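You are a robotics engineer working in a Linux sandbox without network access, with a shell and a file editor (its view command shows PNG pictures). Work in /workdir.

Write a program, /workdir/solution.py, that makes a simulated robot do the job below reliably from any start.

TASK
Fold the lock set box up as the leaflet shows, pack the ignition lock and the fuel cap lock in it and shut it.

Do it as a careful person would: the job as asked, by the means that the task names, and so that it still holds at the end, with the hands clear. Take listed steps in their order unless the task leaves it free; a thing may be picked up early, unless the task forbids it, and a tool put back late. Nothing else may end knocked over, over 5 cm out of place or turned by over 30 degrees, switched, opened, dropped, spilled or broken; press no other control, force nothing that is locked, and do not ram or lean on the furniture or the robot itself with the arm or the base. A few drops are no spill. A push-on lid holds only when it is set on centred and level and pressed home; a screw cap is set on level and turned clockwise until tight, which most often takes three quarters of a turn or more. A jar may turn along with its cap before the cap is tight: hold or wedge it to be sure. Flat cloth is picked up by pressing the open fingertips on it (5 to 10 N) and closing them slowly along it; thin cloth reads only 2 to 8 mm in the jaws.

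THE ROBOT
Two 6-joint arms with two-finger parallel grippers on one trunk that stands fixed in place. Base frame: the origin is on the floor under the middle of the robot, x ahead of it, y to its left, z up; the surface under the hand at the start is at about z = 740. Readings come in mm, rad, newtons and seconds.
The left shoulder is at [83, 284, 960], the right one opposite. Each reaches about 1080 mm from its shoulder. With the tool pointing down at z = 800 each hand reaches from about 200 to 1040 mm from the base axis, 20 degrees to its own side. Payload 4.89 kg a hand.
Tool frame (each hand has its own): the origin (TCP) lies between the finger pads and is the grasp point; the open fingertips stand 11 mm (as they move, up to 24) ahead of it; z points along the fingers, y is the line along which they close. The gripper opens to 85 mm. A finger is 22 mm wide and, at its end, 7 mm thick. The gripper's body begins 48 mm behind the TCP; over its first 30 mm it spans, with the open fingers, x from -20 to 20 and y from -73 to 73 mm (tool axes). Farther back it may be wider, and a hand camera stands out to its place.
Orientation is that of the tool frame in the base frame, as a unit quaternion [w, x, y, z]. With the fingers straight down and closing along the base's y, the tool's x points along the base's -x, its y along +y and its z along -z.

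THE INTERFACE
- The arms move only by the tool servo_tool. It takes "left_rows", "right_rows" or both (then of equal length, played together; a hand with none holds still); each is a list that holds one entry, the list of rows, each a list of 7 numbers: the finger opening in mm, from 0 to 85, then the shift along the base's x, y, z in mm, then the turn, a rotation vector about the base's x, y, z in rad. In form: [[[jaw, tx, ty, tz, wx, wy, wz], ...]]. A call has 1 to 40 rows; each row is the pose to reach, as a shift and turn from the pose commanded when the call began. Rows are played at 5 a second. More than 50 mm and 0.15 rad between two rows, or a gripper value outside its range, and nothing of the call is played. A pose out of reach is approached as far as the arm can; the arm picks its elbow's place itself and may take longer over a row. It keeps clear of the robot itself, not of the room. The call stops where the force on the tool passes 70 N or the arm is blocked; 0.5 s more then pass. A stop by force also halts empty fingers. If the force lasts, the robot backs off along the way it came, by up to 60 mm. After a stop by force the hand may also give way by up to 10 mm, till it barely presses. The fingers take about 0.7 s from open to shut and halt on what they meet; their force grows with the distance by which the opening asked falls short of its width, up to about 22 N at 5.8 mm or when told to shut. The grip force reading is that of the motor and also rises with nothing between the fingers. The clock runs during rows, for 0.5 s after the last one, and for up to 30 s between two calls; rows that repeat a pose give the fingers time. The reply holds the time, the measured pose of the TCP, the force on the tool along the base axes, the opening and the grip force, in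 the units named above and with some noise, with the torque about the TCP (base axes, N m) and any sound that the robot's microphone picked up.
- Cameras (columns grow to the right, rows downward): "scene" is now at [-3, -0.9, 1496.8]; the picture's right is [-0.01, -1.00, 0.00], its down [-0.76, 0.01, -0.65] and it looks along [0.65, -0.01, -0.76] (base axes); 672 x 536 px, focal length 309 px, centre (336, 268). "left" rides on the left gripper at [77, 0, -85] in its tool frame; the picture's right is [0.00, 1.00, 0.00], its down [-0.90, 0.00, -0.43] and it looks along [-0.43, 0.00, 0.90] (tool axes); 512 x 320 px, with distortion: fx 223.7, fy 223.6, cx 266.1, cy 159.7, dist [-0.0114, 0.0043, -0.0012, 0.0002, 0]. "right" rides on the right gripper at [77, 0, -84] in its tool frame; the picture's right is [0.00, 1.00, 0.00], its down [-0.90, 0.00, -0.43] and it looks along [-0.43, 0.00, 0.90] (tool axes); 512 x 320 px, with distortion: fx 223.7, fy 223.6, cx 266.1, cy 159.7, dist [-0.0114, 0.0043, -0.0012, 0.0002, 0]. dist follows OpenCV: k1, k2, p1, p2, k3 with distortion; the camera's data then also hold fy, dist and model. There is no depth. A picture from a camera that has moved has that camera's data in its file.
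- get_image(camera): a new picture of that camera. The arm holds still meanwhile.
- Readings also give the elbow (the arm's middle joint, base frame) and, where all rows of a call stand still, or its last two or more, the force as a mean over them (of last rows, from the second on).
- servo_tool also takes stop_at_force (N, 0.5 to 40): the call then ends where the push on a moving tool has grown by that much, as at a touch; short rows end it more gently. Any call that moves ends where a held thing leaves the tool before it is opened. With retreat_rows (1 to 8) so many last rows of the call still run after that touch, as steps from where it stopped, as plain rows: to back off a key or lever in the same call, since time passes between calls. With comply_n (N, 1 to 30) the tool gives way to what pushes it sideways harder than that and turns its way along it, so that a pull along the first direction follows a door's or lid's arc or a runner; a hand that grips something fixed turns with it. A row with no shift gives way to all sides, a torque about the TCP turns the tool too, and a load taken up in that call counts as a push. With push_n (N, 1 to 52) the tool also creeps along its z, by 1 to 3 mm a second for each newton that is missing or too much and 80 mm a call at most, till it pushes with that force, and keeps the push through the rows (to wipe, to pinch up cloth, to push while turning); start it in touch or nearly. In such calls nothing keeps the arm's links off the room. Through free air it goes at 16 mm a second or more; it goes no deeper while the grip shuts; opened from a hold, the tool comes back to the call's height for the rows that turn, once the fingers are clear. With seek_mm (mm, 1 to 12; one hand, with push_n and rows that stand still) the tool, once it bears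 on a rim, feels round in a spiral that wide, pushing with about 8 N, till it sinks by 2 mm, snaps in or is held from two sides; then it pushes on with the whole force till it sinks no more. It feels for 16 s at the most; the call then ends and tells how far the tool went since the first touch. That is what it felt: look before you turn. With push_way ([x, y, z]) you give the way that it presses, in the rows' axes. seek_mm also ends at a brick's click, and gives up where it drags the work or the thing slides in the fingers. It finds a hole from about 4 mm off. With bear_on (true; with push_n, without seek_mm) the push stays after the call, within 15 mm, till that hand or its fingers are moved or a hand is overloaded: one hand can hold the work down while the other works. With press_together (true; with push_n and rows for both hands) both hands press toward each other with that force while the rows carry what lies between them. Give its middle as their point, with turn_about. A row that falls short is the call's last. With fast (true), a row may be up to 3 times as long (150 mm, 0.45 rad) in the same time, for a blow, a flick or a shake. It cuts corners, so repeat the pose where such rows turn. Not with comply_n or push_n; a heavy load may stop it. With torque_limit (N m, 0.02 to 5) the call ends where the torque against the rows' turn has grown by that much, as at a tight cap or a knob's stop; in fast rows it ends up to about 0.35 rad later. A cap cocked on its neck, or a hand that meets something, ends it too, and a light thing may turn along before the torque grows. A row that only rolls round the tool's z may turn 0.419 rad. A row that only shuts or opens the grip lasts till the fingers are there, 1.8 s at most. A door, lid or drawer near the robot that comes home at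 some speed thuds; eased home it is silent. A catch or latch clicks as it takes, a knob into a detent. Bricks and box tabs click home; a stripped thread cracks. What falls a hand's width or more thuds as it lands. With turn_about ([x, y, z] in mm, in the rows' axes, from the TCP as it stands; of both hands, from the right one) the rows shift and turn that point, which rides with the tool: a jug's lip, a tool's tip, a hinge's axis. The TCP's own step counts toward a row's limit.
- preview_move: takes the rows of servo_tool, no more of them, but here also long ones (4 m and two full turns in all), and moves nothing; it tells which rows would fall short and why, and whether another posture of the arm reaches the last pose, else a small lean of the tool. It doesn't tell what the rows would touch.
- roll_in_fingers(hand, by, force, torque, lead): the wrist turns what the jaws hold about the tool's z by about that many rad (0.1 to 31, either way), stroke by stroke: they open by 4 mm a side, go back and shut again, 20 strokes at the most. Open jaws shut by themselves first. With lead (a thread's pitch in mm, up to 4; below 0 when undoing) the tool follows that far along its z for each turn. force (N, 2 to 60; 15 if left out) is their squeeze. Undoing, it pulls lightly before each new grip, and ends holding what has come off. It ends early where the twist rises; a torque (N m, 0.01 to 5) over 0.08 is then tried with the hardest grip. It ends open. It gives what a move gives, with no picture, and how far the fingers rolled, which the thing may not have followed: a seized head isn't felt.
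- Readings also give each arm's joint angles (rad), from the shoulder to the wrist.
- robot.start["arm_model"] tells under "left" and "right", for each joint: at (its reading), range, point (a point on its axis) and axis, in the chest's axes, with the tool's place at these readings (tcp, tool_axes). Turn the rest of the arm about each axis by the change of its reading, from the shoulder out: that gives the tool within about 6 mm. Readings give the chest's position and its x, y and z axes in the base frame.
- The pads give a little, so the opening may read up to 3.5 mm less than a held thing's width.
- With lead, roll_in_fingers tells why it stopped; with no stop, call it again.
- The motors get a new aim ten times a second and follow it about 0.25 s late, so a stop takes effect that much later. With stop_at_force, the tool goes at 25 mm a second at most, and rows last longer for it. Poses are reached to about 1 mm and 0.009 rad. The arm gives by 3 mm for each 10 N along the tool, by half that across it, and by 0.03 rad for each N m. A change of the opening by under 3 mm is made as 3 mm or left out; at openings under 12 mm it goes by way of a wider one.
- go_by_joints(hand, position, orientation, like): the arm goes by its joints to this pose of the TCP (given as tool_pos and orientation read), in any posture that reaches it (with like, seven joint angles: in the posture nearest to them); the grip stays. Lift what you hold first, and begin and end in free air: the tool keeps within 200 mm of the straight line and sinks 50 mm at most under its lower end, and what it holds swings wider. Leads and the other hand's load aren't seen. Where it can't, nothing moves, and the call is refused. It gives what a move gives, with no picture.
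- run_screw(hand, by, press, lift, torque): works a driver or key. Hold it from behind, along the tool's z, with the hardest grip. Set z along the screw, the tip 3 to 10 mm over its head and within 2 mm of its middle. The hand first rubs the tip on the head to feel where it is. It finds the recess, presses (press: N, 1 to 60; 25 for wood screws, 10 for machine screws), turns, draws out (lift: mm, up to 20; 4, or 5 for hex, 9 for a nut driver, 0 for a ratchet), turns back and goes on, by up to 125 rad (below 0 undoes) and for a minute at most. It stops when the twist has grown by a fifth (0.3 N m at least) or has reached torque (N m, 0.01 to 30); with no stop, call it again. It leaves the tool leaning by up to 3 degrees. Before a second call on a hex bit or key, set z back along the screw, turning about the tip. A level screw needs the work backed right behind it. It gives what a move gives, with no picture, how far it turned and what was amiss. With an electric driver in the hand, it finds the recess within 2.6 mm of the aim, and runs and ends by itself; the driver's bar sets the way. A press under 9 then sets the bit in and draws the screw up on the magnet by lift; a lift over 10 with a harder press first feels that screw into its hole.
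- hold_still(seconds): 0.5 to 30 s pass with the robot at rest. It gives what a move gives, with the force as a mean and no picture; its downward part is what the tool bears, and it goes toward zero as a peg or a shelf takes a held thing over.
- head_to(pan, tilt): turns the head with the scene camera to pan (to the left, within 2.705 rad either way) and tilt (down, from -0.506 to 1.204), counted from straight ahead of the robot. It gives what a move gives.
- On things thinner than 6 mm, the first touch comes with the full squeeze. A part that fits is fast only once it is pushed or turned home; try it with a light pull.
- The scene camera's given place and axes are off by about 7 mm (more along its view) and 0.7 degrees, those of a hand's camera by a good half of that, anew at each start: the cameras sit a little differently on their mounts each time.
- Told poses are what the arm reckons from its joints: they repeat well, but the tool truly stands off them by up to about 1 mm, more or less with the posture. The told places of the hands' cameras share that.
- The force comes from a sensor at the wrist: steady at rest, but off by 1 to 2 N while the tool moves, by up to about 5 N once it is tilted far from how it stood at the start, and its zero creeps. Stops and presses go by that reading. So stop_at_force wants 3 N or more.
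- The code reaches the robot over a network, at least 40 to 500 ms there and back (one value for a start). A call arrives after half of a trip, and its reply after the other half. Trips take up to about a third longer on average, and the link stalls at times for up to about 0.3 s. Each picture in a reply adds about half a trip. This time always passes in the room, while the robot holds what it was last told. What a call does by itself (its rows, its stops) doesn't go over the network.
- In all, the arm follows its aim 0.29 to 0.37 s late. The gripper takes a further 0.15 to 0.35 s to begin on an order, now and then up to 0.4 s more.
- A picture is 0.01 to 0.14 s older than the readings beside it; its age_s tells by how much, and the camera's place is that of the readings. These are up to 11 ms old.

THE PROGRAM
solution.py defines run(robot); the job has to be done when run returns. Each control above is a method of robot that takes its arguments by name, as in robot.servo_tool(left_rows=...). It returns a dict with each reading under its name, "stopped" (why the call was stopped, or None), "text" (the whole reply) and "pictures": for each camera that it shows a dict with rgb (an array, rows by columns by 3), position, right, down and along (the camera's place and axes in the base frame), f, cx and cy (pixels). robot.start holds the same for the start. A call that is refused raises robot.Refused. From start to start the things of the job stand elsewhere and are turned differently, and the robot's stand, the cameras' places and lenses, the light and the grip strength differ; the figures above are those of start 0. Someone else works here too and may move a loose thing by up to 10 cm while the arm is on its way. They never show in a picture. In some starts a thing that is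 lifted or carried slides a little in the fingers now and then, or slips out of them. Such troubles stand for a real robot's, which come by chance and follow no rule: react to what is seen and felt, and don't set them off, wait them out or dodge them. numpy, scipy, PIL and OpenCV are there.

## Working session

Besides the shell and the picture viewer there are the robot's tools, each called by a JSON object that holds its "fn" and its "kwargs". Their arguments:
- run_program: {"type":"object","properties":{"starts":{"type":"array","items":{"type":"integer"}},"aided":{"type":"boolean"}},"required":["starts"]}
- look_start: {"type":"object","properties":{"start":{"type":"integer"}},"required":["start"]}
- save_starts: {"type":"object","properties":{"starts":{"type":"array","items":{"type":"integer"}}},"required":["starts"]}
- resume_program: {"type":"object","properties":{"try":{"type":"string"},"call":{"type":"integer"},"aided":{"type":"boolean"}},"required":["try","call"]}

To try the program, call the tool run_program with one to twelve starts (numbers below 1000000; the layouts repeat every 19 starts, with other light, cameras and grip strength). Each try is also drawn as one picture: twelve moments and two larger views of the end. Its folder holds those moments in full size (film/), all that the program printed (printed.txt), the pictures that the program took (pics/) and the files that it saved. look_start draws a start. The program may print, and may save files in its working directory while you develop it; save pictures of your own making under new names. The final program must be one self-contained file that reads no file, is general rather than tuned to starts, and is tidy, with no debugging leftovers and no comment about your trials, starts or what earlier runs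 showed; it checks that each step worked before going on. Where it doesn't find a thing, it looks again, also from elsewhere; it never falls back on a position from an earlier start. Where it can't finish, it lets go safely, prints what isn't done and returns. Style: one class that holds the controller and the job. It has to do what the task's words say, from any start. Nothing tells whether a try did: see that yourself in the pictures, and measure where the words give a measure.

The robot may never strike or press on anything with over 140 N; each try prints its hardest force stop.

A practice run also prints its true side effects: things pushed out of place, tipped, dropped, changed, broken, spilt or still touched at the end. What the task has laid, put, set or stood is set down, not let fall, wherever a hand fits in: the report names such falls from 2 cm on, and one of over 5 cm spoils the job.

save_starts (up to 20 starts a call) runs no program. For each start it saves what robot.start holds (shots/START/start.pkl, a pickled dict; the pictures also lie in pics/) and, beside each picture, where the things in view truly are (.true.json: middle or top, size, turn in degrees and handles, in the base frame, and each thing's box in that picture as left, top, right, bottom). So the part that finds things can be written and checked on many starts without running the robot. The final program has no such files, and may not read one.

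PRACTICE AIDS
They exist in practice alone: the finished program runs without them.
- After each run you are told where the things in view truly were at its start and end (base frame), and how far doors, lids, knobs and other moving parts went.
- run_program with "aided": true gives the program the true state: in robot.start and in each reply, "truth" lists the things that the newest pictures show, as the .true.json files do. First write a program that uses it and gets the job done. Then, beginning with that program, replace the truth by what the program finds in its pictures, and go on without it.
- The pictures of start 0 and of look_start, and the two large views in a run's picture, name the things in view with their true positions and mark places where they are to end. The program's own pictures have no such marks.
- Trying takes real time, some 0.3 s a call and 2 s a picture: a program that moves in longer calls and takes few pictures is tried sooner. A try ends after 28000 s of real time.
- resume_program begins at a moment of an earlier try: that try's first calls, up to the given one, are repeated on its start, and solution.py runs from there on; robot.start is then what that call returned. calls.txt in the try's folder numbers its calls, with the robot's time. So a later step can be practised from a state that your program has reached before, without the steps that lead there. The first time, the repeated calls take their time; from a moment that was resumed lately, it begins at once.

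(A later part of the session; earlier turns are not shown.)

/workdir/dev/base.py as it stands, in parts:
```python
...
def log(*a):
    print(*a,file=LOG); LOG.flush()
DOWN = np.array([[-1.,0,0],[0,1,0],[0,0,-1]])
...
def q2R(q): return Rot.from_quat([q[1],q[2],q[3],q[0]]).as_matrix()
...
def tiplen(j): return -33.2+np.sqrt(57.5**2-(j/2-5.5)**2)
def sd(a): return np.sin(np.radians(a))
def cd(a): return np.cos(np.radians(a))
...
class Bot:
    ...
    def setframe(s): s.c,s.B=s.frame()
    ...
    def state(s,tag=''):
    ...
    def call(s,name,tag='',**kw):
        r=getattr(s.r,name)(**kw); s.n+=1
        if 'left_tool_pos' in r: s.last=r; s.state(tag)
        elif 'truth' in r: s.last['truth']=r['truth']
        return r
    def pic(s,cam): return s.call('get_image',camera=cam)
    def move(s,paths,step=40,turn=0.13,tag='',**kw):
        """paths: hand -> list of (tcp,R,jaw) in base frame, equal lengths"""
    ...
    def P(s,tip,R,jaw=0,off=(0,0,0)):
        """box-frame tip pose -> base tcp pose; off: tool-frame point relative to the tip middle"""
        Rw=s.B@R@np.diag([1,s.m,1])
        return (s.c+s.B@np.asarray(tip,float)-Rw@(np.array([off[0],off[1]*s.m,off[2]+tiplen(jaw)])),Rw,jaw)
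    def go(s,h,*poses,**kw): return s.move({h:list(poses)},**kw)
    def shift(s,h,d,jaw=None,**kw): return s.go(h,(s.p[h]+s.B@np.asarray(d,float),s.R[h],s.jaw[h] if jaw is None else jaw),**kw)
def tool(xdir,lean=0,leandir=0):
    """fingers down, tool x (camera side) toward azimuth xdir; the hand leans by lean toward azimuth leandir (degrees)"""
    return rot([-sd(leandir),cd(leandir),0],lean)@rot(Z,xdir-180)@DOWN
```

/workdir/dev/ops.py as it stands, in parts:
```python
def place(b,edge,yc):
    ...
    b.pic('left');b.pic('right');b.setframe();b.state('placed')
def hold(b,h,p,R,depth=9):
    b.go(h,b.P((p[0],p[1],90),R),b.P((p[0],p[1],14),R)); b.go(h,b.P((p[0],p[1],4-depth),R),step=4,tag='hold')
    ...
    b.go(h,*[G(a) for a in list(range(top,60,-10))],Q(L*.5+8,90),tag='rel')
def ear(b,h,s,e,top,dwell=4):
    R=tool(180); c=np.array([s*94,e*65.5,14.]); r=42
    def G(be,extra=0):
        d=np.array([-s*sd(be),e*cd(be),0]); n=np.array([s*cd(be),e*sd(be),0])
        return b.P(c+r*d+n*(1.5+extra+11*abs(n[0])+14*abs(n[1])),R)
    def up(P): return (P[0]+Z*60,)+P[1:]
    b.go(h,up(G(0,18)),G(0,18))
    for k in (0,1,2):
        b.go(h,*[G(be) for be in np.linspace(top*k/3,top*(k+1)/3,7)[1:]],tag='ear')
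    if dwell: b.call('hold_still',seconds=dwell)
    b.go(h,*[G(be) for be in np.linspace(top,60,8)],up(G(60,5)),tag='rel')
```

```bash
cd /workdir; cat $(ls -d runs/* | tail -1)/log.txt
```

```text
0  L[-188.2  302.2  327.4] F[0. 0. 0.] w85 F[  37.7 -214.3  243.9] F[0. 0. 0.] w85 box(0,0,0,t0) 
1  L[-134.6  102.1  185.7] F[0.2 0.4 1. ] w0 F[  37.8 -214.4  243.8] F[ 0.2  0.1 -0.1] w85 box(-0,-0,-0,t0) 
2  L[-135.1  102.3  186. ] F[-0.2  0.2  0.8] w0 F[ 113.4 -210.9  185.8] F[-0.5  0.3 -0.1] w0 box(0,0,0,t0) 
3  L[-160.5   29.9   12. ] F[ 0.3 -0.3  0.8] w0 F[160.7  30.5  11.5] F[0.3 0.3 0.2] w0 box(0,0,-0,t0) 
4  L[-150.1   29.9    0.2] F[-2.9  0.1  1.5] w0 F[150.4  29.8  -0.2] F[3.3 0.4 0.1] w0 box(0,-0,-0,t0) 
5  L[-150.5   29.8   -0.1] F[-3.1  0.1  1.1] w0 F[150.   30.6   0.4] F[3.7 0.  0.2] w0 box(-0,1,-0,t0) 
6  L[-159.1   30.3    9.8] F[ 0.6 -0.4  0.5] w0 F[158.8  30.    9.8] F[ 0.4  0.2 -0.5] w0 box(-0,1,-0,t0) 
7  L[-159.1   30.3  140.1] F[ 0.1 -1.1  0.6] w0 F[158.8  29.8 140. ] F[-0.3  0.2 -0.2] w0 box(-0,1,-0,t0) 
9 placed L[-159.    29.2  140.1] F[ 0.1 -1.1  0.6] w0 F[159.   29.7 140. ] F[-0.3  0.2 -0.2] w0 box(0,0,0,t0) 
10  L[ -0.1 150.3 140.2] F[-0.8 -1.4 -0.2] w0 F[  -0.1 -199.5  139.6] F[ 0.3 -0.1  0.4] w0 box(0,0,0,t0) 
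11  L[-0.6 25.  14.1] F[-0.1 -1.4 -0.5] w0 F[  -0.1 -199.6  139.7] F[0.2 0.1 0.2] w0 box(0,0,0,t0) 
12 hold L[ 0.1 25.2  3.8] F[-7.   1.  28.3] w0 F[  -0.6 -199.5  140.1] F[-0.   0.3  0.1] w0 box(0,-0,0,t0) 
13  L[ 0.2 25.2  3.8] F[-6.7  0.9 27.9] w0 F[-159.9  -24.4    9.4] F[0.5 0.6 0.1] w0 box(0,-0,0,t0) 
14 push L[ 2.2 25.2  3.8] F[-0.4  1.  26.8] w0 F[-148.   -25.     0.3] F[-13.3  -1.6   4.9] w0 box(3,0,0,t0) 
15 lift L[ 3.3 25.2  3.6] F[ 2.9  0.6 25.6] w0 F[-126.9  -25.4   39.1] F[-12.2  -1.9  11. ] w0 box(4,0,1,t0) Ls=54
16 rel L[ 3.3 25.2  3.6] F[ 2.   0.9 26.6] w0 F[-164.1  -24.9   11.3] F[0.4 0.5 0.4] w0 box(4,0,1,t0) Ls=24
17 fold L[ 3.3 25.1  3.6] F[ 2.4  0.6 26.4] w0 F[-75.4 -24.3  27.1] F[-1.5  0.5  3.7] w0 box(4,0,1,t0) Ls=134
18  L[ 3.2 25.1  3.6] F[ 2.1  0.6 26.4] w0 F[-75.4 -24.3  27. ] F[-1.7  0.3  3.9] w0 box(4,0,1,t0) Ls=134
19 rel L[ 3.2 25.1  3.6] F[ 1.9  0.7 26.6] w0 F[-135.2  -24.7   91.3] F[-0.1 -0.1  0. ] w0 box(4,0,1,t0) Ls=79
20  L[ 3.1 25.1  3.6] F[ 1.4  0.7 26.8] w0 F[159.  -25.    9.9] F[0.2 0.1 0.6] w0 box(4,0,1,t0) Ls=79
21 push L[ 0.4 25.2  3.6] F[-7.5  2.6 29.2] w0 F[150.1 -27.2   2.2] F[18.  -3.   0.6] w0 box(0,0,-0,t0) Ls=79 Rs=2
22 lift L[ 0.  25.2  3.6] F[-8.1  2.8 28.5] w0 F[126.7 -27.   41.7] F[10.3 -5.5 10. ] w0 box(-0,0,-0,t0) Ls=79 Rs=59
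23 rel L[ 0.1 25.2  3.6] F[-7.8  2.3 28.6] w0 F[163.5 -24.8  11.1] F[0.3 0.1 0.4] w0 box(-0,0,-0,t0) Ls=79 Rs=26
24 fold L[ 0.2 25.1  3.6] F[-7.2  2.  28.7] w0 F[ 75.7 -24.5  28.1] F[ 4.  -0.1  5.4] w0 box(-0,0,-0,t0) Ls=79 Rb=-2 Rf=-2 Rs=136
25  L[ 0.5 25.   3.6] F[-7.1  1.9 28.6] w0 F[ 75.3 -24.5  27.6] F[ 4.1 -0.3  4.6] w0 box(-0,0,-0,t0) Ls=79 Rb=-6 Rf=-6 Rs=137
26 rel L[ 0.6 25.   3.6] F[-6.5  1.6 28.7] w0 F[134.1 -24.3  91.3] F[-0.1  0.5 -0.5] w0 box(-0,0,-0,t0) Ls=79 Rb=-1 Rf=-1 Rs=80
28  L[ 0.6 25.   3.6] F[-6.6  1.7 28.6] w0 F[ 124.2 -107.6   13.3] F[0.4 0.1 0.4] w0 box(-0,0,-0,t0) Ls=79 Rb=-1 Rf=-1 Rs=80
29 ear L[ 0.7 25.   3.6] F[-6.   1.6 28.5] w0 F[  74.2 -107.3   13.1] F[ 1.8 -0.2  0.2] w0 box(-0,0,-0,t0) Ls=79 Rb=-1 Rf=41 Rs=92
30 ear L[ 0.8 24.9  3.6] F[-5.7  1.2 28.5] w0 F[ 49.7 -75.1  13.7] F[ 0.2 -0.9  1.1] w0 box(-0,0,-0,t0) Ls=79 Rb=-1 Rf=99 Rs=91
31 ear L[ 0.8 24.9  3.6] F[-5.5  1.  28. ] w0 F[ 57.  -38.   13.5] F[ 0.  -0.4  0.1] w0 box(0,0,-0,t0) Ls=79 Rb=-1 Rf=145 Rs=79
32  L[ 0.9 24.9  3.6] F[-5.4  1.1 28.3] w0 F[ 56.9 -37.8  13.4] F[-0.2 -0.3  0. ] w0 box(1,0,-0,t0) Ls=79 Rb=-1 Rf=145 Rs=79
33 rel L[ 1.  24.9  3.6] F[-4.9  0.9 28. ] w0 F[  69.2 -107.5   73.6] F[0.6 0.7 0.1] w0 box(1,0,-0,t0) Ls=79 Rb=-1 Rf=84 Rs=78
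34  L[ 1.1 24.9  3.7] F[-5.1  0.4 28.5] w0 F[-124.3 -107.1   13.7] F[0.1 0.5 0.2] w0 box(1,0,-0,t0) Ls=79 Rb=-1 Rf=84 Rs=78
35 ear L[ 1.1 24.9  3.7] F[-4.7  0.8 28.1] w0 F[ -74.5 -106.8   13.8] F[-1.2 -0.5  0.3] w0 box(1,0,-0,t0) Lf=42 Ls=91 Rb=-1 Rf=84 Rs=78
36 ear L[ 1.2 24.9  3.7] F[-4.5  0.6 28. ] w0 F[-49.5 -74.8  13.7] F[-0.3 -0.9 -0.2] w0 box(1,0,-0,t0) Lf=99 Ls=91 Rb=-1 Rf=84 Rs=78
37 ear L[ 1.2 24.9  3.7] F[-4.4  0.9 28.2] w0 F[-57.6 -37.8  13.4] F[ 0.7 -0.5  1.1] w0 box(1,0,-0,t0) Lf=145 Ls=78 Rb=-1 Rf=84 Rs=78
38  L[ 1.3 24.9  3.7] F[-4.2  0.6 28.1] w0 F[-57.6 -37.7  13.2] F[ 1.1 -0.3  0.7] w0 box(1,0,-0,t0) Lf=145 Ls=78 Rb=-1 Rf=84 Rs=78
39 rel L[ 1.3 24.9  3.7] F[-3.7  0.6 27.9] w0 F[ -70.2 -107.2   73.3] F[ 0.6  0.2 -0.2] w0 box(1,0,-0,t0) Lf=84 Ls=77 Rb=-1 Rf=84 Rs=78
41  L[ 1.4 24.9  3.7] F[-4.   0.9 28.1] w0 F[  -0.2 -159.9  119.4] F[-1.3  1.9 -0.2] w0 box(1,-0,-0,t0) Lf=84 Ls=77 Rb=-1 Rf=84 Rs=78
42  L[ -0.1 140.2 119.7] F[ 0.1 -0.2  1.5] w0 F[   0.1 -160.1  119.1] F[-1.2  1.8  0. ] w0 box(1,0,-0,t0) Lf=84 Rb=-1 Rf=84
43  L[ -0.1 140.1 119.6] F[0.3 0.  1.7] w0 F[  0.2 -24.9  13.5] F[-0.9  1.9  0.4] w0 box(1,0,-0,t0) Lf=84 Ls=77 Rb=-1 Rf=84 Rs=78
44 hold L[ -0.5 140.1 120. ] F[ 0.4 -0.1  1.7] w0 F[ -0.1 -24.9   3.8] F[-5.9  1.6 20.4] w0 box(1,0,-0,t0) Lf=84 Ls=77 Rb=-1 Rf=84 Rs=78
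46  L[124.2 107.8  13.9] F[-0.4 -0.2  1. ] w0 F[ -0.  -24.9   3.8] F[-5.4  1.9 21.3] w0 box(1,0,-0,t0) Lf=84 Ls=77 Rb=-1 Rf=84 Rs=78
47 ear L[ 74.  107.3  14.1] F[1.5 0.7 1. ] w0 F[ -0.  -24.9   3.8] F[-5.7  2.1 21.3] w0 box(1,0,-0,t0) Lf=84 Ls=77 Rb=42 Rf=84 Rs=91
48 ear L[49.5 75.2 14. ] F[0.2 0.8 0.4] w0 F[  0.1 -24.9   3.8] F[-5.4  2.4 21.1] w0 box(1,0,-0,t0) Lf=84 Ls=77 Rb=98 Rf=84 Rs=91
49 ear L[56.8 38.7 14.1] F[-0.3  0.8  1.1] w0 F[  0.2 -24.9   3.8] F[-5.3  1.9 21.1] w0 box(1,0,-0,t0) Lf=84 Ls=77 Rb=143 Rf=84 Rs=81
50  L[57.1 38.9 13.9] F[-0.4  0.5  1.1] w0 F[  0.3 -24.9   3.8] F[-5.   1.9 21.1] w0 box(1,0,-0,t0) Lf=84 Ls=77 Rb=143 Rf=84 Rs=80
51 rel L[ 69.3 107.6  73.6] F[-0.8  0.5  0.1] w0 F[  0.4 -24.9   3.8] F[-4.5  1.7 20.7] w0 box(1,0,-0,t0) Lf=84 Ls=77 Rb=83 Rf=84 Rs=79
52  L[-125.2  107.4   14.1] F[ 0.6 -0.3  1.1] w0 F[  0.5 -24.8   3.6] F[-4.4  1.8 21.3] w0 box(1,0,-0,t0) Lf=84 Ls=77 Rb=83 Rf=84 Rs=79
53 ear L[-75.1 108.   14.8] F[-1.8  0.8  1.1] w0 F[  0.5 -24.9   3.6] F[-3.9  2.  20.2] w0 box(1,0,-0,t0) Lb=39 Lf=84 Ls=91 Rb=83 Rf=84 Rs=79
54 ear L[-50.1  75.8  14.4] F[-0.   1.1  1.7] w0 F[  0.6 -24.9   3.6] F[-4.3  2.  20.8] w0 box(1,0,-0,t0) Lb=99 Lf=84 Ls=90 Rb=83 Rf=84 Rs=79
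55 ear L[-57.8  38.5  13.9] F[0.5 0.7 1.1] w0 F[  0.6 -24.9   3.6] F[-4.1  1.8 20.9] w0 box(1,0,-0,t0) Lb=146 Lf=84 Ls=78 Rb=83 Rf=84 Rs=79
56  L[-57.9  38.3  14. ] F[0.6 0.5 0.9] w0 F[  0.7 -24.9   3.6] F[-4.   1.8 20.8] w0 box(1,0,-0,t0) Lb=146 Lf=84 Ls=78 Rb=83 Rf=84 Rs=79
57 rel L[-70.5 108.1  73.9] F[-0.5 -0.   0.4] w0 F[  0.7 -24.9   3.6] F[-3.5  1.9 20.2] w0 box(1,0,-0,t0) Lb=85 Lf=84 Ls=77 Rb=83 Rf=84 Rs=79
58  L[ -0.7 160.  120. ] F[-1.3 -0.2 -0.7] w0 F[  0.8 -24.9   3.6] F[-4.   1.4 20.7] w0 box(1,0,-0,t0) Lb=85 Lf=84 Ls=77 Rb=83 Rf=84 Rs=79
59  L[  0.4 159.9 120.2] F[-1.1 -0.3 -0.6] w0 F[   0.4 -139.2  120. ] F[0.2 0.2 0.1] w0 box(1,0,-0,t0) Lb=85 Lf=84 Rb=83 Rf=84
63  L[  0.4 159.8 120.2] F[-1.2 -0.4 -0.6] w0 F[   0.4 -139.4  119.7] F[ 0.1  0.3 -0.1] w0 box(1,0,-0,t0) Lb=85 Lf=84 Rb=83 Rf=84
```

```bash
cd /workdir; cat >> dev/ops.py <<'E'
def front(b,fine=True):
    L,F=b.L,b.F; R=tool(180)
    hold(b,L,(0,45),tool(180,38,90),9)
    def Q(y,z,R=R,j=0,off=(0,8,0)): return b.P((0,y,z),R,j,off=off)
    def E(a,r): return Q(-69-r*cd(a),1.5+r*sd(a)-1.5*cd(a))
    b.go(F,Q(-180,90),Q(-180,8)); b.go(F,Q(-175,0),E(0,101-6),step=3,tag='push')
    b.go(F,*[E(a,101-6) for a in range(3,19,3)],tag='lift')
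    b.go(F,*[E(a,101-7) for a in range(21,46,3)],tag='lift')
    b.go(F,E(42,110),E(30,120),E(5,120),step=8,tag='rel')
    for A in ((20,30,40,50),(60,70,80,90)):
        b.go(F,*[Q(-69-101*cd(a)-1.5*sd(a),max(1.5+101*sd(a)-14,8)) for a in A],step=10,tag='up')
    b.pic(F);b.pic('scene')
    def G(g,r=40): return Q(-69+r*sd(g)-1.5*cd(g),49.5+r*cd(g)+1.5*sd(g))
    for A in ((10,20,30),(40,50,60),(70,80,90),(100,110)):
        b.go(F,*[G(g) for g in A],tag='over')
    b.go(F,*[G(g) for g in range(100,-1,-10)],Q(-130,90),tag='rel')
    b.pic(F)
E
cat > dev/exp.py <<'E'
def run(robot):
    b=Bot(robot); b.setframe(); b.state()
    front(b)
E
cat dev/base.py dev/ops.py dev/exp.py > solution.py
```

```text
(no output)
```

{"fn": "resume_program", "kwargs": {"try": "010_start0", "call": 63, "aided": true}}

```text
start 0: the program ran to its end; ended at 199 s after 17 calls; force stops 0; side effects: set box is still touched; picture: runs/011_start0/film.png
truly, at the start (base frame, mm): lock set box middle [642.0, 36.0, 741.0], turned -38.0 degrees; ignition lock middle [626.0, -381.0, 757.0], turned 118.0 degrees; lock set box inside top [643.0, 37.0, 743.0], turned -38.0 degrees; fuel cap lock middle [712.0, 395.0, 756.0], turned 177.0 degrees; lock set box inner wall middle [550.0, -80.0, 741.0], turned to 0.0 degrees (shut 90.0, open 0.0); lock set box wall top middle [567.0, -59.0, 741.0], turned to -0.0 degrees (shut 90.0, open 0.0); lock set box front wall middle [584.0, -37.0, 741.0], turned to -0.0 degrees (shut 90.0, open 0.0); lock set box right front ear middle [674.0, -110.0, 741.0], turned to -0.0 degrees (shut 90.0, open 0.0); lock set box left front ear middle [493.0, 33.0, 741.0], turned to -0.0 degrees (shut 90.0, open 0.0); lock set box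 right side middle [733.0, -36.0, 741.0], turned to 0.0 degrees (shut 90.0, open 0.0); lock set box left side middle [551.0, 108.0, 741.0], turned to 0.0 degrees (shut 90.0, open 0.0); lock set box left lid wing middle [674.0, 245.0, 741.0], turned to 0.0 degrees (shut 90.0, open 0.0); lock set box lid flap middle [807.0, 243.0, 741.0], turned to 0.0 degrees (shut 90.0, open 0.0); lock set box back wall middle [700.0, 109.0, 741.0], turned to -0.0 degrees (shut 90.0, open 0.0); lock set box left back ear middle [609.0, 180.0, 741.0], turned to 0.0 degrees (shut 90.0, open 0.0); lock set box lid middle [755.0, 178.0, 741.0], turned to -0.0 degrees (shut 90.0, open 0.0)
truly, at the end (base frame, mm): lock set box middle [586.0, -40.0, 741.0], turned -1.0 degrees; ignition lock middle [626.0, -381.0, 757.0], turned 118.0 degrees; lock set box inside top [586.0, -38.0, 743.0], turned -1.0 degrees; fuel cap lock middle [712.0, 395.0, 756.0], turned 177.0 degrees; lock set box back wall middle [587.0, 54.0, 741.0], turned to 0.2 degrees (shut 90.0, open 0.0); lock set box right back ear middle [657.0, 29.0, 770.0], turned to 83.0 degrees (shut 90.0, open 0.0); lock set box left back ear middle [516.0, 29.0, 771.0], turned to 85.0 degrees (shut 90.0, open 0.0); lock set box right side middle [683.0, -40.0, 765.0], turned to 78.7 degrees (shut 90.0, open 0.0); lock set box inner wall middle [585.0, -187.0, 742.0], turned to -0.0 degrees (shut 90.0, open 0.0); lock set box left side middle [489.0, -39.0, 765.0], turned to 77.1 degrees (shut 90.0, open 0.0); lock set box wall top middle [585.0, -160.0, 742.0], turned to 0.0 degrees (shut 90.0, open 0.0); lock set box front wall middle [585.0, -133.0, 742.0], turned to -0.0 degrees (shut 90.0, open 0.0); lock set box lid middle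 [588.0, 142.0, 742.0], turned to -0.2 degrees (shut 90.0, open 0.0); lock set box left front ear middle [517.0, -108.0, 771.0], turned to 84.2 degrees (shut 90.0, open 0.0); lock set box right front ear middle [653.0, -109.0, 771.0], turned to 84.3 degrees (shut 90.0, open 0.0); lock set box right lid wing middle [693.0, 144.0, 742.0], turned to 0.0 degrees (shut 90.0, open 0.0)
truly, parts that move: lock set box inner wall turns from 90 (shut) to 0 (open) degrees: 0 at the start, 0 to 0 on the way, -0 at the end; lock set box wall top turns from 90 (shut) to 0 (open) degrees: -0 at the start, -0 to -0 on the way, 0 at the end; lock set box front wall turns from 90 (shut) to 0 (open) degrees: -0 at the start, -0 to 0.3 on the way, -0 at the end; lock set box right front ear turns from 90 (shut) to 0 (open) degrees: -0 at the start, -5.5 to 145.3 on the way, 84.3 at the end; lock set box left front ear turns from 90 (shut) to 0 (open) degrees: -0 at the start, -0.3 to 145.1 on the way, 84.2 at the end; lock set box right side turns from 90 (shut) to 0 (open) degrees: 0 at the start, -0.2 to 137.2 on the way, 78.7 at the end; lock set box left side turns from 90 (shut) to 0 (open) degrees: 0 at the start, -0.1 to 134.3 on the way, 77.1 at the end; lock set box left lid wing turns from 90 (shut) to 0 (open) degrees: 0 at the start, 0 to 0.1 on the way, 0.1 at the end
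```

```bash
cd /workdir; cat $(ls -d runs/* | tail -1)/log.txt | sed 's/ L\[.*w0 F/ F/'
```

```text
0  F[   0.  -139.8  119.8] F[ 0.1  0.3 -0.1] w0 box(0,0,0,t0) Lb=85 Lf=84 Rb=83 Rf=84
1  F[   0.2 -139.9  119.9] F[-0.1  0.3 -0.1] w0 box(-0,-0,0,t0) Lb=85 Lf=84 Ls=77 Rb=83 Rf=84 Rs=79
2 hold F[  -0.3 -139.8  120.2] F[ 0.1 -0.1 -0.1] w0 box(-0,-0,0,t0) Lb=85 Lf=84 Ls=77 Rb=83 Rf=84 Rs=79
3  F[  -0.8 -188.4    8.5] F[0.1 0.4 0.4] w0 box(-0,-0,0,t0) Lb=85 Lf=84 Ls=77 Rb=83 Rf=84 Rs=79
4 push F[  -0.2 -173.3    2.1] F[ 0.4 -2.8  5. ] w0 box(-0,-0,0,t0) Lb=85 Lf=84 Ls=77 Rb=83 Rf=84 Rs=79
5 lift F[  -0.9 -167.6   29.6] F[ 0.2  0.  -0.1] w0 box(-0,-0,0,t0) Lb=85 Lf=84 Ls=77 Rb=83 Rf=84 Rs=79
6 lift F[  -0.6 -143.9   67. ] F[ 0.3 -0.4 -0.3] w0 box(0,-0,0,t0) Lb=85 Lf=84 Ls=77 Rb=83 Rf=84 Rs=79
7 rel F[  -0.1 -196.6   10.9] F[0.4 0.5 0. ] w0 box(0,-0,0,t0) Lb=85 Lf=84 Ls=77 Rb=83 Rf=84 Rs=79
8 up F[  -0.5 -143.3   64.9] F[ 0.2  0.  -0.1] w0 box(0,-0,0,t0) Lb=85 Lf=84 Ls=77 Rb=83 Rf=84 Rs=79
9 up F[ -0.7 -79.3  89.1] F[0.3 0.2 0.1] w0 box(0,-0,0,t0) Lb=85 Lf=84 Ls=77 Rb=83 Rf=84 Rs=79
12 over F[ -0.8 -58.7  85. ] F[-0.1 -0.1  0.2] w0 box(0,-0,0,t0) Lb=85 Lf=84 Ls=77 Rb=83 Rf=84 Rs=79
13 over F[ -1.3 -43.6  71.4] F[0.2 0.1 0.3] w0 box(1,-0,0,t0) Lb=85 Lf=84 Ls=77 Rb=83 Rf=84 Rs=79
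14 over F[ -0.4 -37.8  51.5] F[0.3 0.1 0.2] w0 box(1,-0,0,t0) Lb=85 Lf=84 Ls=77 Rb=83 Rf=84 Rs=79
15 over F[ -0.4 -38.8  37.8] F[-0.1 -0.   0.4] w0 box(1,-0,0,t0) Lb=85 Lf=84 Ls=77 Rb=83 Rf=84 Rs=79
16 rel F[  -0.7 -138.3   90.3] F[ 0.2  0.5 -0.2] w0 box(1,-0,0,t0) Lb=85 Lf=84 Ls=77 Rb=83 Rf=84 Rs=79
```

```bash
cd /workdir; python3 - <<'E'
s=open('dev/ops.py').read()
s=s.replace("L,F=b.L,b.F; R=tool(180)","L,F=b.L,b.F; R=tool(-90)").replace("off=(0,8,0)","off=(-11,0,0)")
open('dev/ops.py','w').write(s)
E
cat dev/base.py dev/ops.py dev/exp.py > solution.py
```

```text
(no output)
```

{"fn": "resume_program", "kwargs": {"try": "010_start0", "call": 63, "aided": true}}

```text
start 0: the program ran to its end; ended at 202 s after 17 calls; force stops 0; side effects: set box is still touched; picture: runs/012_start0/film.png
truly, at the start (base frame, mm): lock set box middle [642.0, 36.0, 741.0], turned -38.0 degrees; ignition lock middle [626.0, -381.0, 757.0], turned 118.0 degrees; lock set box inside top [643.0, 37.0, 743.0], turned -38.0 degrees; fuel cap lock middle [712.0, 395.0, 756.0], turned 177.0 degrees; lock set box inner wall middle [550.0, -80.0, 741.0], turned to 0.0 degrees (shut 90.0, open 0.0); lock set box wall top middle [567.0, -59.0, 741.0], turned to -0.0 degrees (shut 90.0, open 0.0); lock set box front wall middle [584.0, -37.0, 741.0], turned to -0.0 degrees (shut 90.0, open 0.0); lock set box right front ear middle [674.0, -110.0, 741.0], turned to -0.0 degrees (shut 90.0, open 0.0); lock set box left front ear middle [493.0, 33.0, 741.0], turned to -0.0 degrees (shut 90.0, open 0.0); lock set box right side middle [733.0, -36.0, 741.0], turned to 0.0 degrees (shut 90.0, open 0.0); lock set box left side middle [551.0, 108.0, 741.0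], turned to 0.0 degrees (shut 90.0, open 0.0); lock set box left lid wing middle [674.0, 245.0, 741.0], turned to 0.0 degrees (shut 90.0, open 0.0); lock set box lid flap middle [807.0, 243.0, 741.0], turned to 0.0 degrees (shut 90.0, open 0.0); lock set box back wall middle [700.0, 109.0, 741.0], turned to -0.0 degrees (shut 90.0, open 0.0); lock set box left back ear middle [609.0, 180.0, 741.0], turned to 0.0 degrees (shut 90.0, open 0.0); lock set box lid middle [755.0, 178.0, 741.0], turned to -0.0 degrees (shut 90.0, open 0.0)
truly, at the end (base frame, mm): lock set box middle [587.0, -38.0, 741.0], turned -1.0 degrees; ignition lock middle [626.0, -381.0, 757.0], turned 118.0 degrees; lock set box inside top [587.0, -37.0, 743.0], turned -1.0 degrees; lock set box back wall middle [588.0, 55.0, 742.0], turned to 0.3 degrees (shut 90.0, open 0.0); lock set box right back ear middle [657.0, 30.0, 770.0], turned to 83.0 degrees (shut 90.0, open 0.0); lock set box left back ear middle [517.0, 30.0, 771.0], turned to 85.0 degrees (shut 90.0, open 0.0); lock set box inner wall middle [585.0, -186.0, 742.0], turned to -0.7 degrees (shut 90.0, open 0.0); lock set box right side middle [683.0, -40.0, 765.0], turned to 78.7 degrees (shut 90.0, open 0.0); lock set box left side middle [490.0, -37.0, 765.0], turned to 77.1 degrees (shut 90.0, open 0.0); lock set box wall top middle [585.0, -159.0, 742.0], turned to -0.0 degrees (shut 90.0, open 0.0); lock set box lid middle [589.0, 143.0, 742.0], turned to -0.3 degrees (shut 90.0, open 0.0); lock set box front wall middle [586.0, -132.0, 742.0], turned to 0.4 degrees (shut 90.0, open 0.0); lock set box left front ear middle [517.0, -106.0, 771.0], turned to 84.1 degrees (shut 90.0, open 0.0); lock set box right front ear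 middle [654.0, -108.0, 771.0], turned to 84.3 degrees (shut 90.0, open 0.0); lock set box right lid wing middle [694.0, 145.0, 742.0], turned to 0.0 degrees (shut 90.0, open 0.0); lock set box left lid wing middle [484.0, 147.0, 742.0], turned to 0.1 degrees (shut 90.0, open 0.0)
truly, parts that move: lock set box inner wall turns from 90 (shut) to 0 (open) degrees: 0 at the start, -0.7 to 9.4 on the way, -0.7 at the end; lock set box wall top turns from 90 (shut) to 0 (open) degrees: -0 at the start, -0 to 10.1 on the way, -0 at the end; lock set box front wall turns from 90 (shut) to 0 (open) degrees: -0 at the start, -0 to 7.6 on the way, 0.4 at the end; lock set box right front ear turns from 90 (shut) to 0 (open) degrees: -0 at the start, -0 to 84.3 on the way, 84.3 at the end; lock set box left front ear turns from 90 (shut) to 0 (open) degrees: -0 at the start, -0 to 84.2 on the way, 84.1 at the end; lock set box right side turns from 90 (shut) to 0 (open) degrees: 0 at the start, 0 to 78.7 on the way, 78.7 at the end; lock set box left side turns from 90 (shut) to 0 (open) degrees: 0 at the start, 0 to 77.1 on the way, 77.1 at the end; lock set box left lid wing turns from 90 (shut) to 0 (open) degrees: 0 at the start, 0 to 0.1 on the way, 0.1 at the end
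```

```bash
cd /workdir; cat $(ls -d runs/* | tail -1)/log.txt | sed 's/ L\[.*w0 F/ F/'
```

```text
0  F[   0.  -139.8  119.8] F[ 0.1  0.3 -0.1] w0 box(0,0,0,t0) Lb=85 Lf=84 Rb=83 Rf=84
1  F[   0.  -139.9  119.8] F[-0.   0.2  0. ] w0 box(-0,-0,0,t0) Lb=85 Lf=84 Ls=77 Rb=83 Rf=84 Rs=79
2 hold F[  -0.3 -139.8  120.2] F[0.3 0.3 0. ] w0 box(-0,-0,0,t0) Lb=85 Lf=84 Ls=77 Rb=83 Rf=84 Rs=79
3  F[  -1.1 -191.2    8.5] F[0.3 0.5 0.4] w0 box(-0,-0,0,t0) Lb=85 Lf=84 Ls=77 Rb=83 Rf=84 Rs=79
4 push F[  -0.  -180.2    0.5] F[  0.  -14.6   2.6] w0 box(1,1,0,t0) Lb=85 Lf=84 Ls=77 Rb=83 Rf=84 Rs=79
5 lift F[  -0.1 -173.8   30.3] F[ 1.3 -9.   1.7] w0 box(1,1,-0,t0) F=8 I=9 Lb=85 Lf=84 Ls=77 Rb=83 Rf=84 Rs=79 T=10
6 lift F[  -0.6 -146.5   67.7] F[ 0.3  0.  -0.1] w0 box(1,1,-0,t0) I=-1 Lb=85 Lf=84 Ls=77 Rb=83 Rf=84 Rs=79
7 rel F[  -0.4 -199.6   10.9] F[0.1 0.6 0.2] w0 box(1,1,-0,t0) I=-1 Lb=85 Lf=84 Ls=77 Rb=83 Rf=84 Rs=79
8 up F[  -0.9 -146.3   65.2] F[ 0.   0.  -0.1] w0 box(1,1,-0,t0) I=-1 Lb=85 Lf=84 Ls=77 Rb=83 Rf=84 Rs=79
9 up F[ -1.2 -81.7  89.1] F[0. 0. 0.] w0 box(1,1,-0,t0) I=-1 Lb=85 Lf=84 Ls=77 Rb=83 Rf=84 Rs=79
12 over F[ -1.  -61.8  85.1] F[ 0.  -0.3  0.3] w0 box(1,1,-0,t0) I=-1 Lb=85 Lf=84 Ls=77 Rb=83 Rf=84 Rs=79
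13 over F[ -0.9 -46.4  71.3] F[ 0.5 -0.3  0.5] w0 box(1,1,-0,t0) I=-1 Lb=85 Lf=84 Ls=77 Rb=83 Rf=84 Rs=79
14 over F[ -1.  -40.   51.1] F[-0.1  0.2  0.5] w0 box(1,1,-0,t0) I=-1 Lb=85 Lf=84 Ls=77 Rb=83 Rf=84 Rs=79
15 over F[ -0.8 -42.2  37.9] F[ 0.4 -0.1  0.3] w0 box(1,1,-0,t0) I=-1 Lb=85 Lf=84 Ls=77 Rb=83 Rf=84 Rs=79
16 rel F[  -0.8 -141.4   90.7] F[ 0.3  0.  -0.2] w0 box(1,1,-0,t0) I=-1 Lb=85 Lf=84 Ls=77 Rb=83 Rf=84 Rs=79
```

```bash
cd /workdir; python3 - <<'E'
s=open('dev/ops.py').read()
s=s[:s.index('def front(')]
s+='''
def front(b):
    L,F=b.L,b.F; R=tool(-90); RH=tool(180,38,90)
    hold(b,L,(0,-92),RH,11)
    def Q(y,z,R=R,j=0,off=(-11,0,0)): return b.P((0,y,z),R,j,off=off)
    def E(a,r): return Q(-120.5-r*cd(a),1.5+r*sd(a)-1.5*cd(a))
    b.go(F,Q(-180,90),Q(-180,8)); b.go(F,Q(-175,0),E(0,49.5-7),step=3,tag='push')
    b.go(F,*[E(a,49.5-7) for a in range(5,36,5)],tag='lift')
    b.go(F,*[E(a,49.5-7) for a in range(40,66,5)],tag='lift')
    b.go(F,E(60,56),E(45,64),E(8,64),step=8,tag='rel')
    b.go(L,b.P((0,-92,14),RH),b.P((0,-50,90),RH),step=20)
    hold(b,L,(0,45),RH,9)
    R=tool(-90,20,-90)
    for A in ((0,10,20),(30,40,50),(60,70,80,90)):
        b.go(F,*[Q(-69-88*cd(a),8+72*sd(a),R) for a in A],step=10,tag='up')
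    b.pic(F);b.pic('scene')
    def G(g,r=40): return Q(-69+r*sd(g)-1.5*cd(g),49.5+r*cd(g)+1.5*sd(g),R)
    for A in ((10,20,30),(40,50,60),(70,80,90)):
        b.go(F,*[G(g) for g in A],tag='over')
    b.go(F,*[G(g) for g in range(80,-1,-10)],Q(-130,90,R),tag='rel')
    b.pic(F)
'''
open('dev/ops.py','w').write(s)
E
cat dev/base.py dev/ops.py dev/exp.py > solution.py
```

```text
(no output)
```

{"fn": "resume_program", "kwargs": {"try": "010_start0", "call": 63, "aided": true}}

```text
start 0: the program ran to its end; ended at 208 s after 20 calls; force stops 0; side effects: set box is still touched; picture: runs/013_start0/film.png
truly, at the start (base frame, mm): lock set box middle [642.0, 36.0, 741.0], turned -38.0 degrees; ignition lock middle [626.0, -381.0, 757.0], turned 118.0 degrees; lock set box inside top [643.0, 37.0, 743.0], turned -38.0 degrees; fuel cap lock middle [712.0, 395.0, 756.0], turned 177.0 degrees; lock set box inner wall middle [550.0, -80.0, 741.0], turned to 0.0 degrees (shut 90.0, open 0.0); lock set box wall top middle [567.0, -59.0, 741.0], turned to -0.0 degrees (shut 90.0, open 0.0); lock set box front wall middle [584.0, -37.0, 741.0], turned to -0.0 degrees (shut 90.0, open 0.0); lock set box right front ear middle [674.0, -110.0, 741.0], turned to -0.0 degrees (shut 90.0, open 0.0); lock set box left front ear middle [493.0, 33.0, 741.0], turned to -0.0 degrees (shut 90.0, open 0.0); lock set box right side middle [733.0, -36.0, 741.0], turned to 0.0 degrees (shut 90.0, open 0.0); lock set box left side middle [551.0, 108.0, 741.0], turned to 0.0 degrees (shut 90.0, open 0.0); lock set box left lid wing middle [674.0, 245.0, 741.0], turned to 0.0 degrees (shut 90.0, open 0.0); lock set box lid flap middle [807.0, 243.0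, 741.0], turned to 0.0 degrees (shut 90.0, open 0.0); lock set box back wall middle [700.0, 109.0, 741.0], turned to -0.0 degrees (shut 90.0, open 0.0); lock set box left back ear middle [609.0, 180.0, 741.0], turned to 0.0 degrees (shut 90.0, open 0.0); lock set box lid middle [755.0, 178.0, 741.0], turned to -0.0 degrees (shut 90.0, open 0.0)
truly, at the end (base frame, mm): lock set box middle [587.0, -38.0, 741.0], turned -1.0 degrees; ignition lock middle [626.0, -381.0, 757.0], turned 118.0 degrees; lock set box inside top [587.0, -37.0, 743.0], turned -1.0 degrees; lock set box back wall middle [588.0, 55.0, 741.0], turned to 0.2 degrees (shut 90.0, open 0.0); lock set box inner wall middle [586.0, -143.0, 804.0], turned to 48.0 degrees (shut 90.0, open 0.0); lock set box left back ear middle [518.0, 31.0, 770.0], turned to 85.0 degrees (shut 90.0, open 0.0); lock set box right back ear middle [657.0, 30.0, 769.0], turned to 83.0 degrees (shut 90.0, open 0.0); lock set box wall top middle [586.0, -143.0, 778.0], turned to 3.3 degrees (shut 90.0, open 0.0); lock set box front wall middle [586.0, -124.0, 759.0], turned to 45.5 degrees (shut 90.0, open 0.0); lock set box left side middle [491.0, -37.0, 765.0], turned to 79.2 degrees (shut 90.0, open 0.0); lock set box right side middle [682.0, -39.0, 765.0], turned to 80.8 degrees (shut 90.0, open 0.0); lock set box lid middle [589.0, 143.0, 742.0], turned to -0.0 degrees (shut 90.0, open 0.0); lock set box left front ear middle [519.0, -106.0, 771.0], turned to 84.3 degrees (shut 90.0, open 0.0); lock set box right front ear middle [653.0, -107.0, 770.0], turned to 84.4 degrees (shut 90.0, open 0.0); lock set box left lid wing middle [484.0, 147.0, 742.0], turned to 0.1 degrees (shut 90.0, open 0.0); lock set box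 right lid wing middle [694.0, 145.0, 742.0], turned to 0.0 degrees (shut 90.0, open 0.0)
truly, parts that move: lock set box inner wall turns from 90 (shut) to 0 (open) degrees: 0 at the start, -0.1 to 89.4 on the way, 48 at the end; lock set box wall top turns from 90 (shut) to 0 (open) degrees: -0 at the start, -0 to 15.3 on the way, 3.3 at the end; lock set box front wall turns from 90 (shut) to 0 (open) degrees: -0 at the start, -0 to 89.6 on the way, 45.5 at the end; lock set box right front ear turns from 90 (shut) to 0 (open) degrees: -0 at the start, -0 to 91 on the way, 84.4 at the end; lock set box left front ear turns from 90 (shut) to 0 (open) degrees: -0 at the start, -0 to 93.3 on the way, 84.3 at the end; lock set box right side turns from 90 (shut) to 0 (open) degrees: 0 at the start, 0 to 80.8 on the way, 80.8 at the end; lock set box left side turns from 90 (shut) to 0 (open) degrees: 0 at the start, 0 to 79.9 on the way, 79.2 at the end; lock set box left lid wing turns from 90 (shut) to 0 (open) degrees: 0 at the start, 0 to 0.1 on the way, 0.1 at the end
```

```bash
cd /workdir; cat $(ls -d runs/* | tail -1)/log.txt | sed 's/ L\[.*w0 F/ F/; s/ [LR]b=[0-9]*//g'
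```

```text
0  F[   0.  -139.8  119.8] F[ 0.1  0.3 -0.1] w0 box(0,0,0,t0) Lf=84 Rf=84
1  F[   0.  -139.8  119.9] F[ 0.4  0.5 -0.2] w0 box(-0,-0,0,t0) Lf=84 Ls=77 Rf=84 Rs=79
2 hold F[  -0.3 -139.7  120.2] F[-0.2  0.3  0.1] w0 box(-0,-0,0,t0) Lf=84 Ls=77 Rf=84 Rs=79
3  F[  -0.9 -190.9    8.7] F[0.1 0.4 0.4] w0 box(-0,-0,0,t0) Lf=84 Ls=77 Rf=84 Rs=79
4 push F[   0.1 -179.9    0.8] F[  1.3 -17.2   2.2] w0 box(1,1,0,t0) Lf=84 Ls=77 Rf=84 Rs=79
5 lift F[   0.2 -172.3   27. ] F[ -0.4 -16.1   5.5] w0 box(1,1,-0,t0) I=18 Lf=84 Ls=77 Rf=84 Rs=79 T=15
6 lift F[   0.4 -152.6   43.6] F[-1.6 -8.9 11.2] w0 box(1,1,-0,t0) I=55 Lf=84 Ls=77 Rf=84 Rs=79 T=11
7 rel F[  -0.8 -195.3    9.6] F[-0.   0.7  0.4] w0 box(1,1,-0,t0) I=24 Lf=84 Ls=77 Rf=84 Rs=79 T=1
8  F[  -0.6 -195.1    9. ] F[0.1 0.6 0.6] w0 box(1,1,-0,t0) I=24 Lf=84 Ls=77 Rf=84 Rs=79 T=1
9  F[  -0.6 -195.1    9. ] F[0.4 0.5 0.7] w0 box(1,1,-0,t0) I=24 Lf=84 Ls=77 Rf=84 Rs=79 T=1
10 hold F[  -1.  -195.1    9.4] F[0.2 0.5 0.6] w0 box(1,1,-0,t0) I=24 Lf=84 Ls=77 Rf=84 Rs=79 T=1
11 up F[  -0.5 -162.7   28.7] F[ 0.3  0.  -1.2] w0 box(1,1,-0,t0) F=8 I=32 Lf=84 Ls=77 Rf=84 Rs=79 T=6
12 up F[  -0.5 -136.7   59.9] F[-1.3 -1.9 -0.7] w0 box(1,1,-0,t0) F=24 I=44 Lf=84 Ls=77 Rf=84 Rs=79 T=11
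13 up F[ -0.5 -79.8  77.4] F[ 0.7 -1.6  2.8] w0 box(1,1,-0,t0) F=60 I=55 Lf=84 Ls=77 Rf=84 Rs=79 T=14
16 over F[ -0.9 -61.4  81.9] F[-1.1 -0.5  1.9] w0 box(1,1,-0,t0) F=77 I=46 Lf=86 Ls=77 Rf=86 Rs=78 T=10
17 over F[ -0.6 -45.4  69. ] F[0.3 0.5 3.9] w0 box(1,1,-0,t0) F=84 I=59 Lf=88 Ls=77 Rf=88 Rs=78 T=14
18 over F[ -0.5 -38.   57.3] F[-3.8  3.9 23. ] w0 box(1,1,-0,t0) F=90 I=89 Lf=93 Ls=80 Rf=91 Rs=80 T=10
19 rel F[  -0.5 -140.1   86.7] F[-0.2  1.3 -0.2] w0 box(1,1,-0,t0) F=46 I=48 Lf=84 Ls=79 Rf=84 Rs=81 T=3
```

```bash
cd /workdir; python3 - <<'E'
s=open('dev/base.py').read()
s=s.replace("    def go(s,h,","""    def force(s,h): return s.B.T@np.array(s.last.get(h+'_mean force',s.last[h+'_contact_force']))
    def tip(s,h,off=(0,0,0)):
        r=s.last; R=q2R(r[h+'_orientation'])
        return s.B.T@(np.array(r[h+'_tool_pos'])+R@np.array([off[0],off[1]*s.m,off[2]+tiplen(r[h+'_gripper_width'])])-s.c)
    def go(s,h,""")
open('dev/base.py','w').write(s)
s=open('dev/ops.py').read()
a=s.index('def hold('); c=s.index('def ear(')
s=s[:a]+'''def hold(b,h,p,R,depth=11):
    b.go(h,b.P((p[0],p[1],90),R),b.P((p[0],p[1],14),R)); f0=b.force(h)
    b.go(h,b.P((p[0],p[1],4-depth),R),step=4,tag='hold'); f=b.force(h)-f0
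    b.shift(h,(.35*f[0],.35*f[1],0),tag='hold')
def pry(b,h,c,d,L,R,top=60,want=16):
    c=np.array([c[0],c[1],1.5]); d=np.array([d[0],d[1],0.])
    off=-11*(R.T@d); off[2]=0
    def Q(x,z): return b.P(c+d*x+Z*z,R,off=off)
    def E(a,r): return Q(r*cd(a),r*sd(a)-1.5*cd(a))
    b.go(h,Q(L+8,90),Q(L+8,8)); f0=b.force(h)
    b.go(h,Q(L+7,-2),Q(L+3,-2),Q(L-4,-2),step=3,tag='push'); r=L-4
    for i in range(4):
        f=(b.force(h)-f0)@d
        if f>want-2: break
        r-=min((want-f)/2.4,4); b.go(h,Q(r,-2),step=2,tag='push')
    e=(b.tip(h,off)-c)@d-L+.7; c=c+e*d; r-=e; log('edge',e,r)
    b.go(h,*[E(a,r) for a in range(5,top+1,5)],tag='lift')
    b.go(h,E(top-5,L+6),E(45,L+14),E(10,L+14),step=8,tag='rel')
    return c[:2]
def fold(b,h,c,d,L,top,R,dwell=10,want=16):
    c=pry(b,h,c,d,L,R,want=want)
    c=np.array([c[0],c[1],1.5]); d=np.array([d[0],d[1],0.])
    off=-11*(R.T@d); off[2]=0
    def Q(x,z): return b.P(c+d*x+Z*z,R,off=off)
    def G(a):
        if a<=90: return Q(L*cd(a)+1.5*sd(a),L*sd(a)-12)
        r=L-12
        return Q(r*cd(a)+1.5*sd(a),r*sd(a)-1.5*cd(a))
    b.go(h,*[G(a) for a in list(range(30,top,8))+[top]],tag='fold')
    if dwell: b.call('hold_still',seconds=dwell)
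    b.go(h,*[G(a) for a in list(range(top-10,60,-10))],Q(L*.5+8,90),tag='rel')
'''+s[c:s.index('def front(')]
s=s.replace("for k in (0,1,2):\n        b.go(h,*[G(be) for be in np.linspace(top*k/3,top*(k+1)/3,7)[1:]],tag='ear')","b.go(h,*[G(be) for be in np.linspace(0,top,19)],tag='ear')")
s+='''
def front1(b):
    L,F=b.L,b.F; R=tool(-90); RH=tool(180,38,90)
    hold(b,L,(0,-92),RH)
    pry(b,F,(0,-120.5),(0,-1),49.5,R,65,15)
    b.go(F,b.P((0,-210,14),tool(180,20,-90)))
    b.go(L,b.P((0,-92,14),RH),b.P((0,-50,90),RH),step=20)
    hold(b,L,(0,45),RH,9)
def front2(b):
    L,F=b.L,b.F
    def Q(y,z,lean=20,j=0): return b.P((0,y,z),tool(180,lean,-90),j,off=(0,j/2,0))
    b.go(F,*[Q(-76-88*cd(a),8+72*sd(a)) for a in range(0,91,10)],step=10,tag='up')
    b.go(F,Q(-62,83),Q(-50,78),tag='over')
    b.go(F,*[Q(-50,78,20,j) for j in range(14,57,6)],tag='open')
    def G(g,j,lean): return Q(-65+36*sd(g)-1.5*cd(g),53+36*cd(g)+1.5*sd(g),lean,j)
    for g,j,lean in ((60,56,20),(75,53,20),(90,47,20),(105,43,15),(120,39,10),(135,33,5),(150,25,0),(165,17,0),(175,0,0)):
        b.go(F,G(g,j,lean),step=4,tag=f'roll{g}')
        if g in(90,135,175): b.pic(F); b.pic(L)
    b.call('hold_still',seconds=2)
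    b.shift(F,(0,0,0),jaw=30); b.shift(F,(0,0,80)); b.pic(F); b.pic(L)
def tray(b):
    L,F=b.L,b.F
    b.move({F:[b.P((0,-200,140),tool(180))],L:[b.P((0,150,140),tool(180,35,90))]})
    hold(b,L,(0,25),tool(180,35,90),13)
    for s in (-1,1): fold(b,F,(s*91.5,-25),(s,0),48.5,149,tool(180))
    b.pic(F)
    for s in (1,-1): ear(b,F,s,-1,150)
    b.pic(F)
    b.go(F,b.P((0,-160,120),tool(180,35,-90)))
    b.go(L,b.P((0,25,14),tool(180,35,90)),b.P((0,80,120),tool(180,35,90)),b.P((0,140,120),tool(180)))
    hold(b,F,(0,-25),tool(180,35,-90),7)
    b.pic(L)
    for s in (1,-1): ear(b,L,s,1,150)
    b.go(L,b.P((0,160,120),tool(180,35,90)))
    b.go(F,b.P((0,-25,14),tool(180,35,-90)),b.P((0,-60,120),tool(180,35,-90)),b.P((0,-200,120),tool(-90)))
    b.pic(F);b.pic(L);b.setframe()
'''
open('dev/ops.py','w').write(s)
E
cat > dev/exp.py <<'E'
def run(robot):
    b=Bot(robot); b.setframe(); b.state()
    for h,y in (('left',200),('right',-200)): b.go(h,(np.array([600,y,950.]),DOWN,0))
    place(b,480,-50)
    tray(b); front1(b); b.pic(b.F); b.call('hold_still',seconds=.5); front2(b)
E
cat dev/base.py dev/ops.py dev/exp.py > solution.py
```

```text
(no output)
```

{"fn": "run_program", "kwargs": {"starts": [0], "aided": true}}

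```text
start 0: the program ran to its end; ended at 244 s after 99 calls; force stops 0; side effects: set box is still touched; picture: runs/014_start0/film.png
truly, at the start (base frame, mm): lock set box middle [642.0, 36.0, 741.0], turned -38.0 degrees; ignition lock middle [626.0, -381.0, 757.0], turned 118.0 degrees; lock set box inside top [643.0, 37.0, 743.0], turned -38.0 degrees; fuel cap lock middle [712.0, 395.0, 756.0], turned 177.0 degrees; lock set box inner wall middle [550.0, -80.0, 741.0], turned to 0.0 degrees (shut 90.0, open 0.0); lock set box wall top middle [567.0, -59.0, 741.0], turned to -0.0 degrees (shut 90.0, open 0.0); lock set box front wall middle [584.0, -37.0, 741.0], turned to -0.0 degrees (shut 90.0, open 0.0); lock set box right front ear middle [674.0, -110.0, 741.0], turned to -0.0 degrees (shut 90.0, open 0.0); lock set box left front ear middle [493.0, 33.0, 741.0], turned to -0.0 degrees (shut 90.0, open 0.0); lock set box right side middle [733.0, -36.0, 741.0], turned to 0.0 degrees (shut 90.0, open 0.0); lock set box left side middle [551.0, 108.0, 741.0], turned to 0.0 degrees (shut 90.0, open 0.0); lock set box left lid wing middle [674.0, 245.0, 741.0], turned to 0.0 degrees (shut 90.0, open 0.0); lock set box lid flap middle [807.0, 243.0, 741.0], turned to 0.0 degrees (shut 90.0, open 0.0); lock set box back wall middle [700.0, 109.0, 741.0], turned to -0.0 degrees (shut 90.0, open 0.0); lock set box left back ear middle [609.0, 180.0, 741.0], turned to 0.0 degrees (shut 90.0, open 0.0); lock set box lid middle [755.0, 178.0, 741.0], turned to -0.0 degrees (shut 90.0, open 0.0)
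truly, at the end (base frame, mm): lock set box middle [614.0, -47.0, 741.0], turned 0.0 degrees; ignition lock middle [626.0, -381.0, 757.0], turned 118.0 degrees; lock set box inside top [614.0, -45.0, 743.0], turned 0.0 degrees; lock set box back wall middle [613.0, 47.0, 741.0], turned to 0.2 degrees (shut 90.0, open 0.0); lock set box right back ear middle [682.0, 22.0, 769.0], turned to 85.3 degrees (shut 90.0, open 0.0); lock set box left back ear middle [545.0, 21.0, 769.0], turned to 84.2 degrees (shut 90.0, open 0.0); lock set box right side middle [709.0, -46.0, 765.0], turned to 81.1 degrees (shut 90.0, open 0.0); lock set box left side middle [519.0, -47.0, 765.0], turned to 81.9 degrees (shut 90.0, open 0.0); lock set box left front ear middle [548.0, -116.0, 769.0], turned to 83.4 degrees (shut 90.0, open 0.0); lock set box right front ear middle [680.0, -115.0, 770.0], turned to 84.9 degrees (shut 90.0, open 0.0); lock set box front wall middle [614.0, -140.0, 742.0], turned to -0.0 degrees (shut 90.0, open 0.0); lock set box lid middle [613.0, 135.0, 742.0], turned to -0.1 degrees (shut 90.0, open 0.0); lock set box wall top middle [614.0, -167.0, 742.0], turned to 2.1 degrees (shut 90.0, open 0.0); lock set box inner wall middle [614.0, -192.0, 752.0], turned to 24.8 degrees (shut 90.0, open 0.0); lock set box right lid wing middle [718.0, 138.0, 742.0], turned to 0.0 degrees (shut 90.0, open 0.0); lock set box left lid wing middle [508.0, 137.0, 742.0], turned to 0.1 degrees (shut 90.0, open 0.0)
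truly, parts that move: lock set box inner wall turns from 90 (shut) to 0 (open) degrees: 0 at the start, -0.1 to 55 on the way, 24.8 at the end; lock set box wall top turns from 90 (shut) to 0 (open) degrees: -0 at the start, -0 to 12.7 on the way, 2.1 at the end; lock set box front wall turns from 90 (shut) to 0 (open) degrees: -0 at the start, -0 to 0.2 on the way, -0 at the end; lock set box right front ear turns from 90 (shut) to 0 (open) degrees: -0 at the start, -14.4 to 146.2 on the way, 84.9 at the end; lock set box left front ear turns from 90 (shut) to 0 (open) degrees: -0 at the start, -17.9 to 144 on the way, 83.4 at the end; lock set box right side turns from 90 (shut) to 0 (open) degrees: 0 at the start, -0.1 to 141.4 on the way, 81.1 at the end; lock set box left side turns from 90 (shut) to 0 (open) degrees: 0 at the start, -0.1 to 142.5 on the way, 81.9 at the end; lock set box left lid wing turns from 90 (shut) to 0 (open) degrees: 0 at the start, 0 to 0.2 on the way, 0.1 at the end
```

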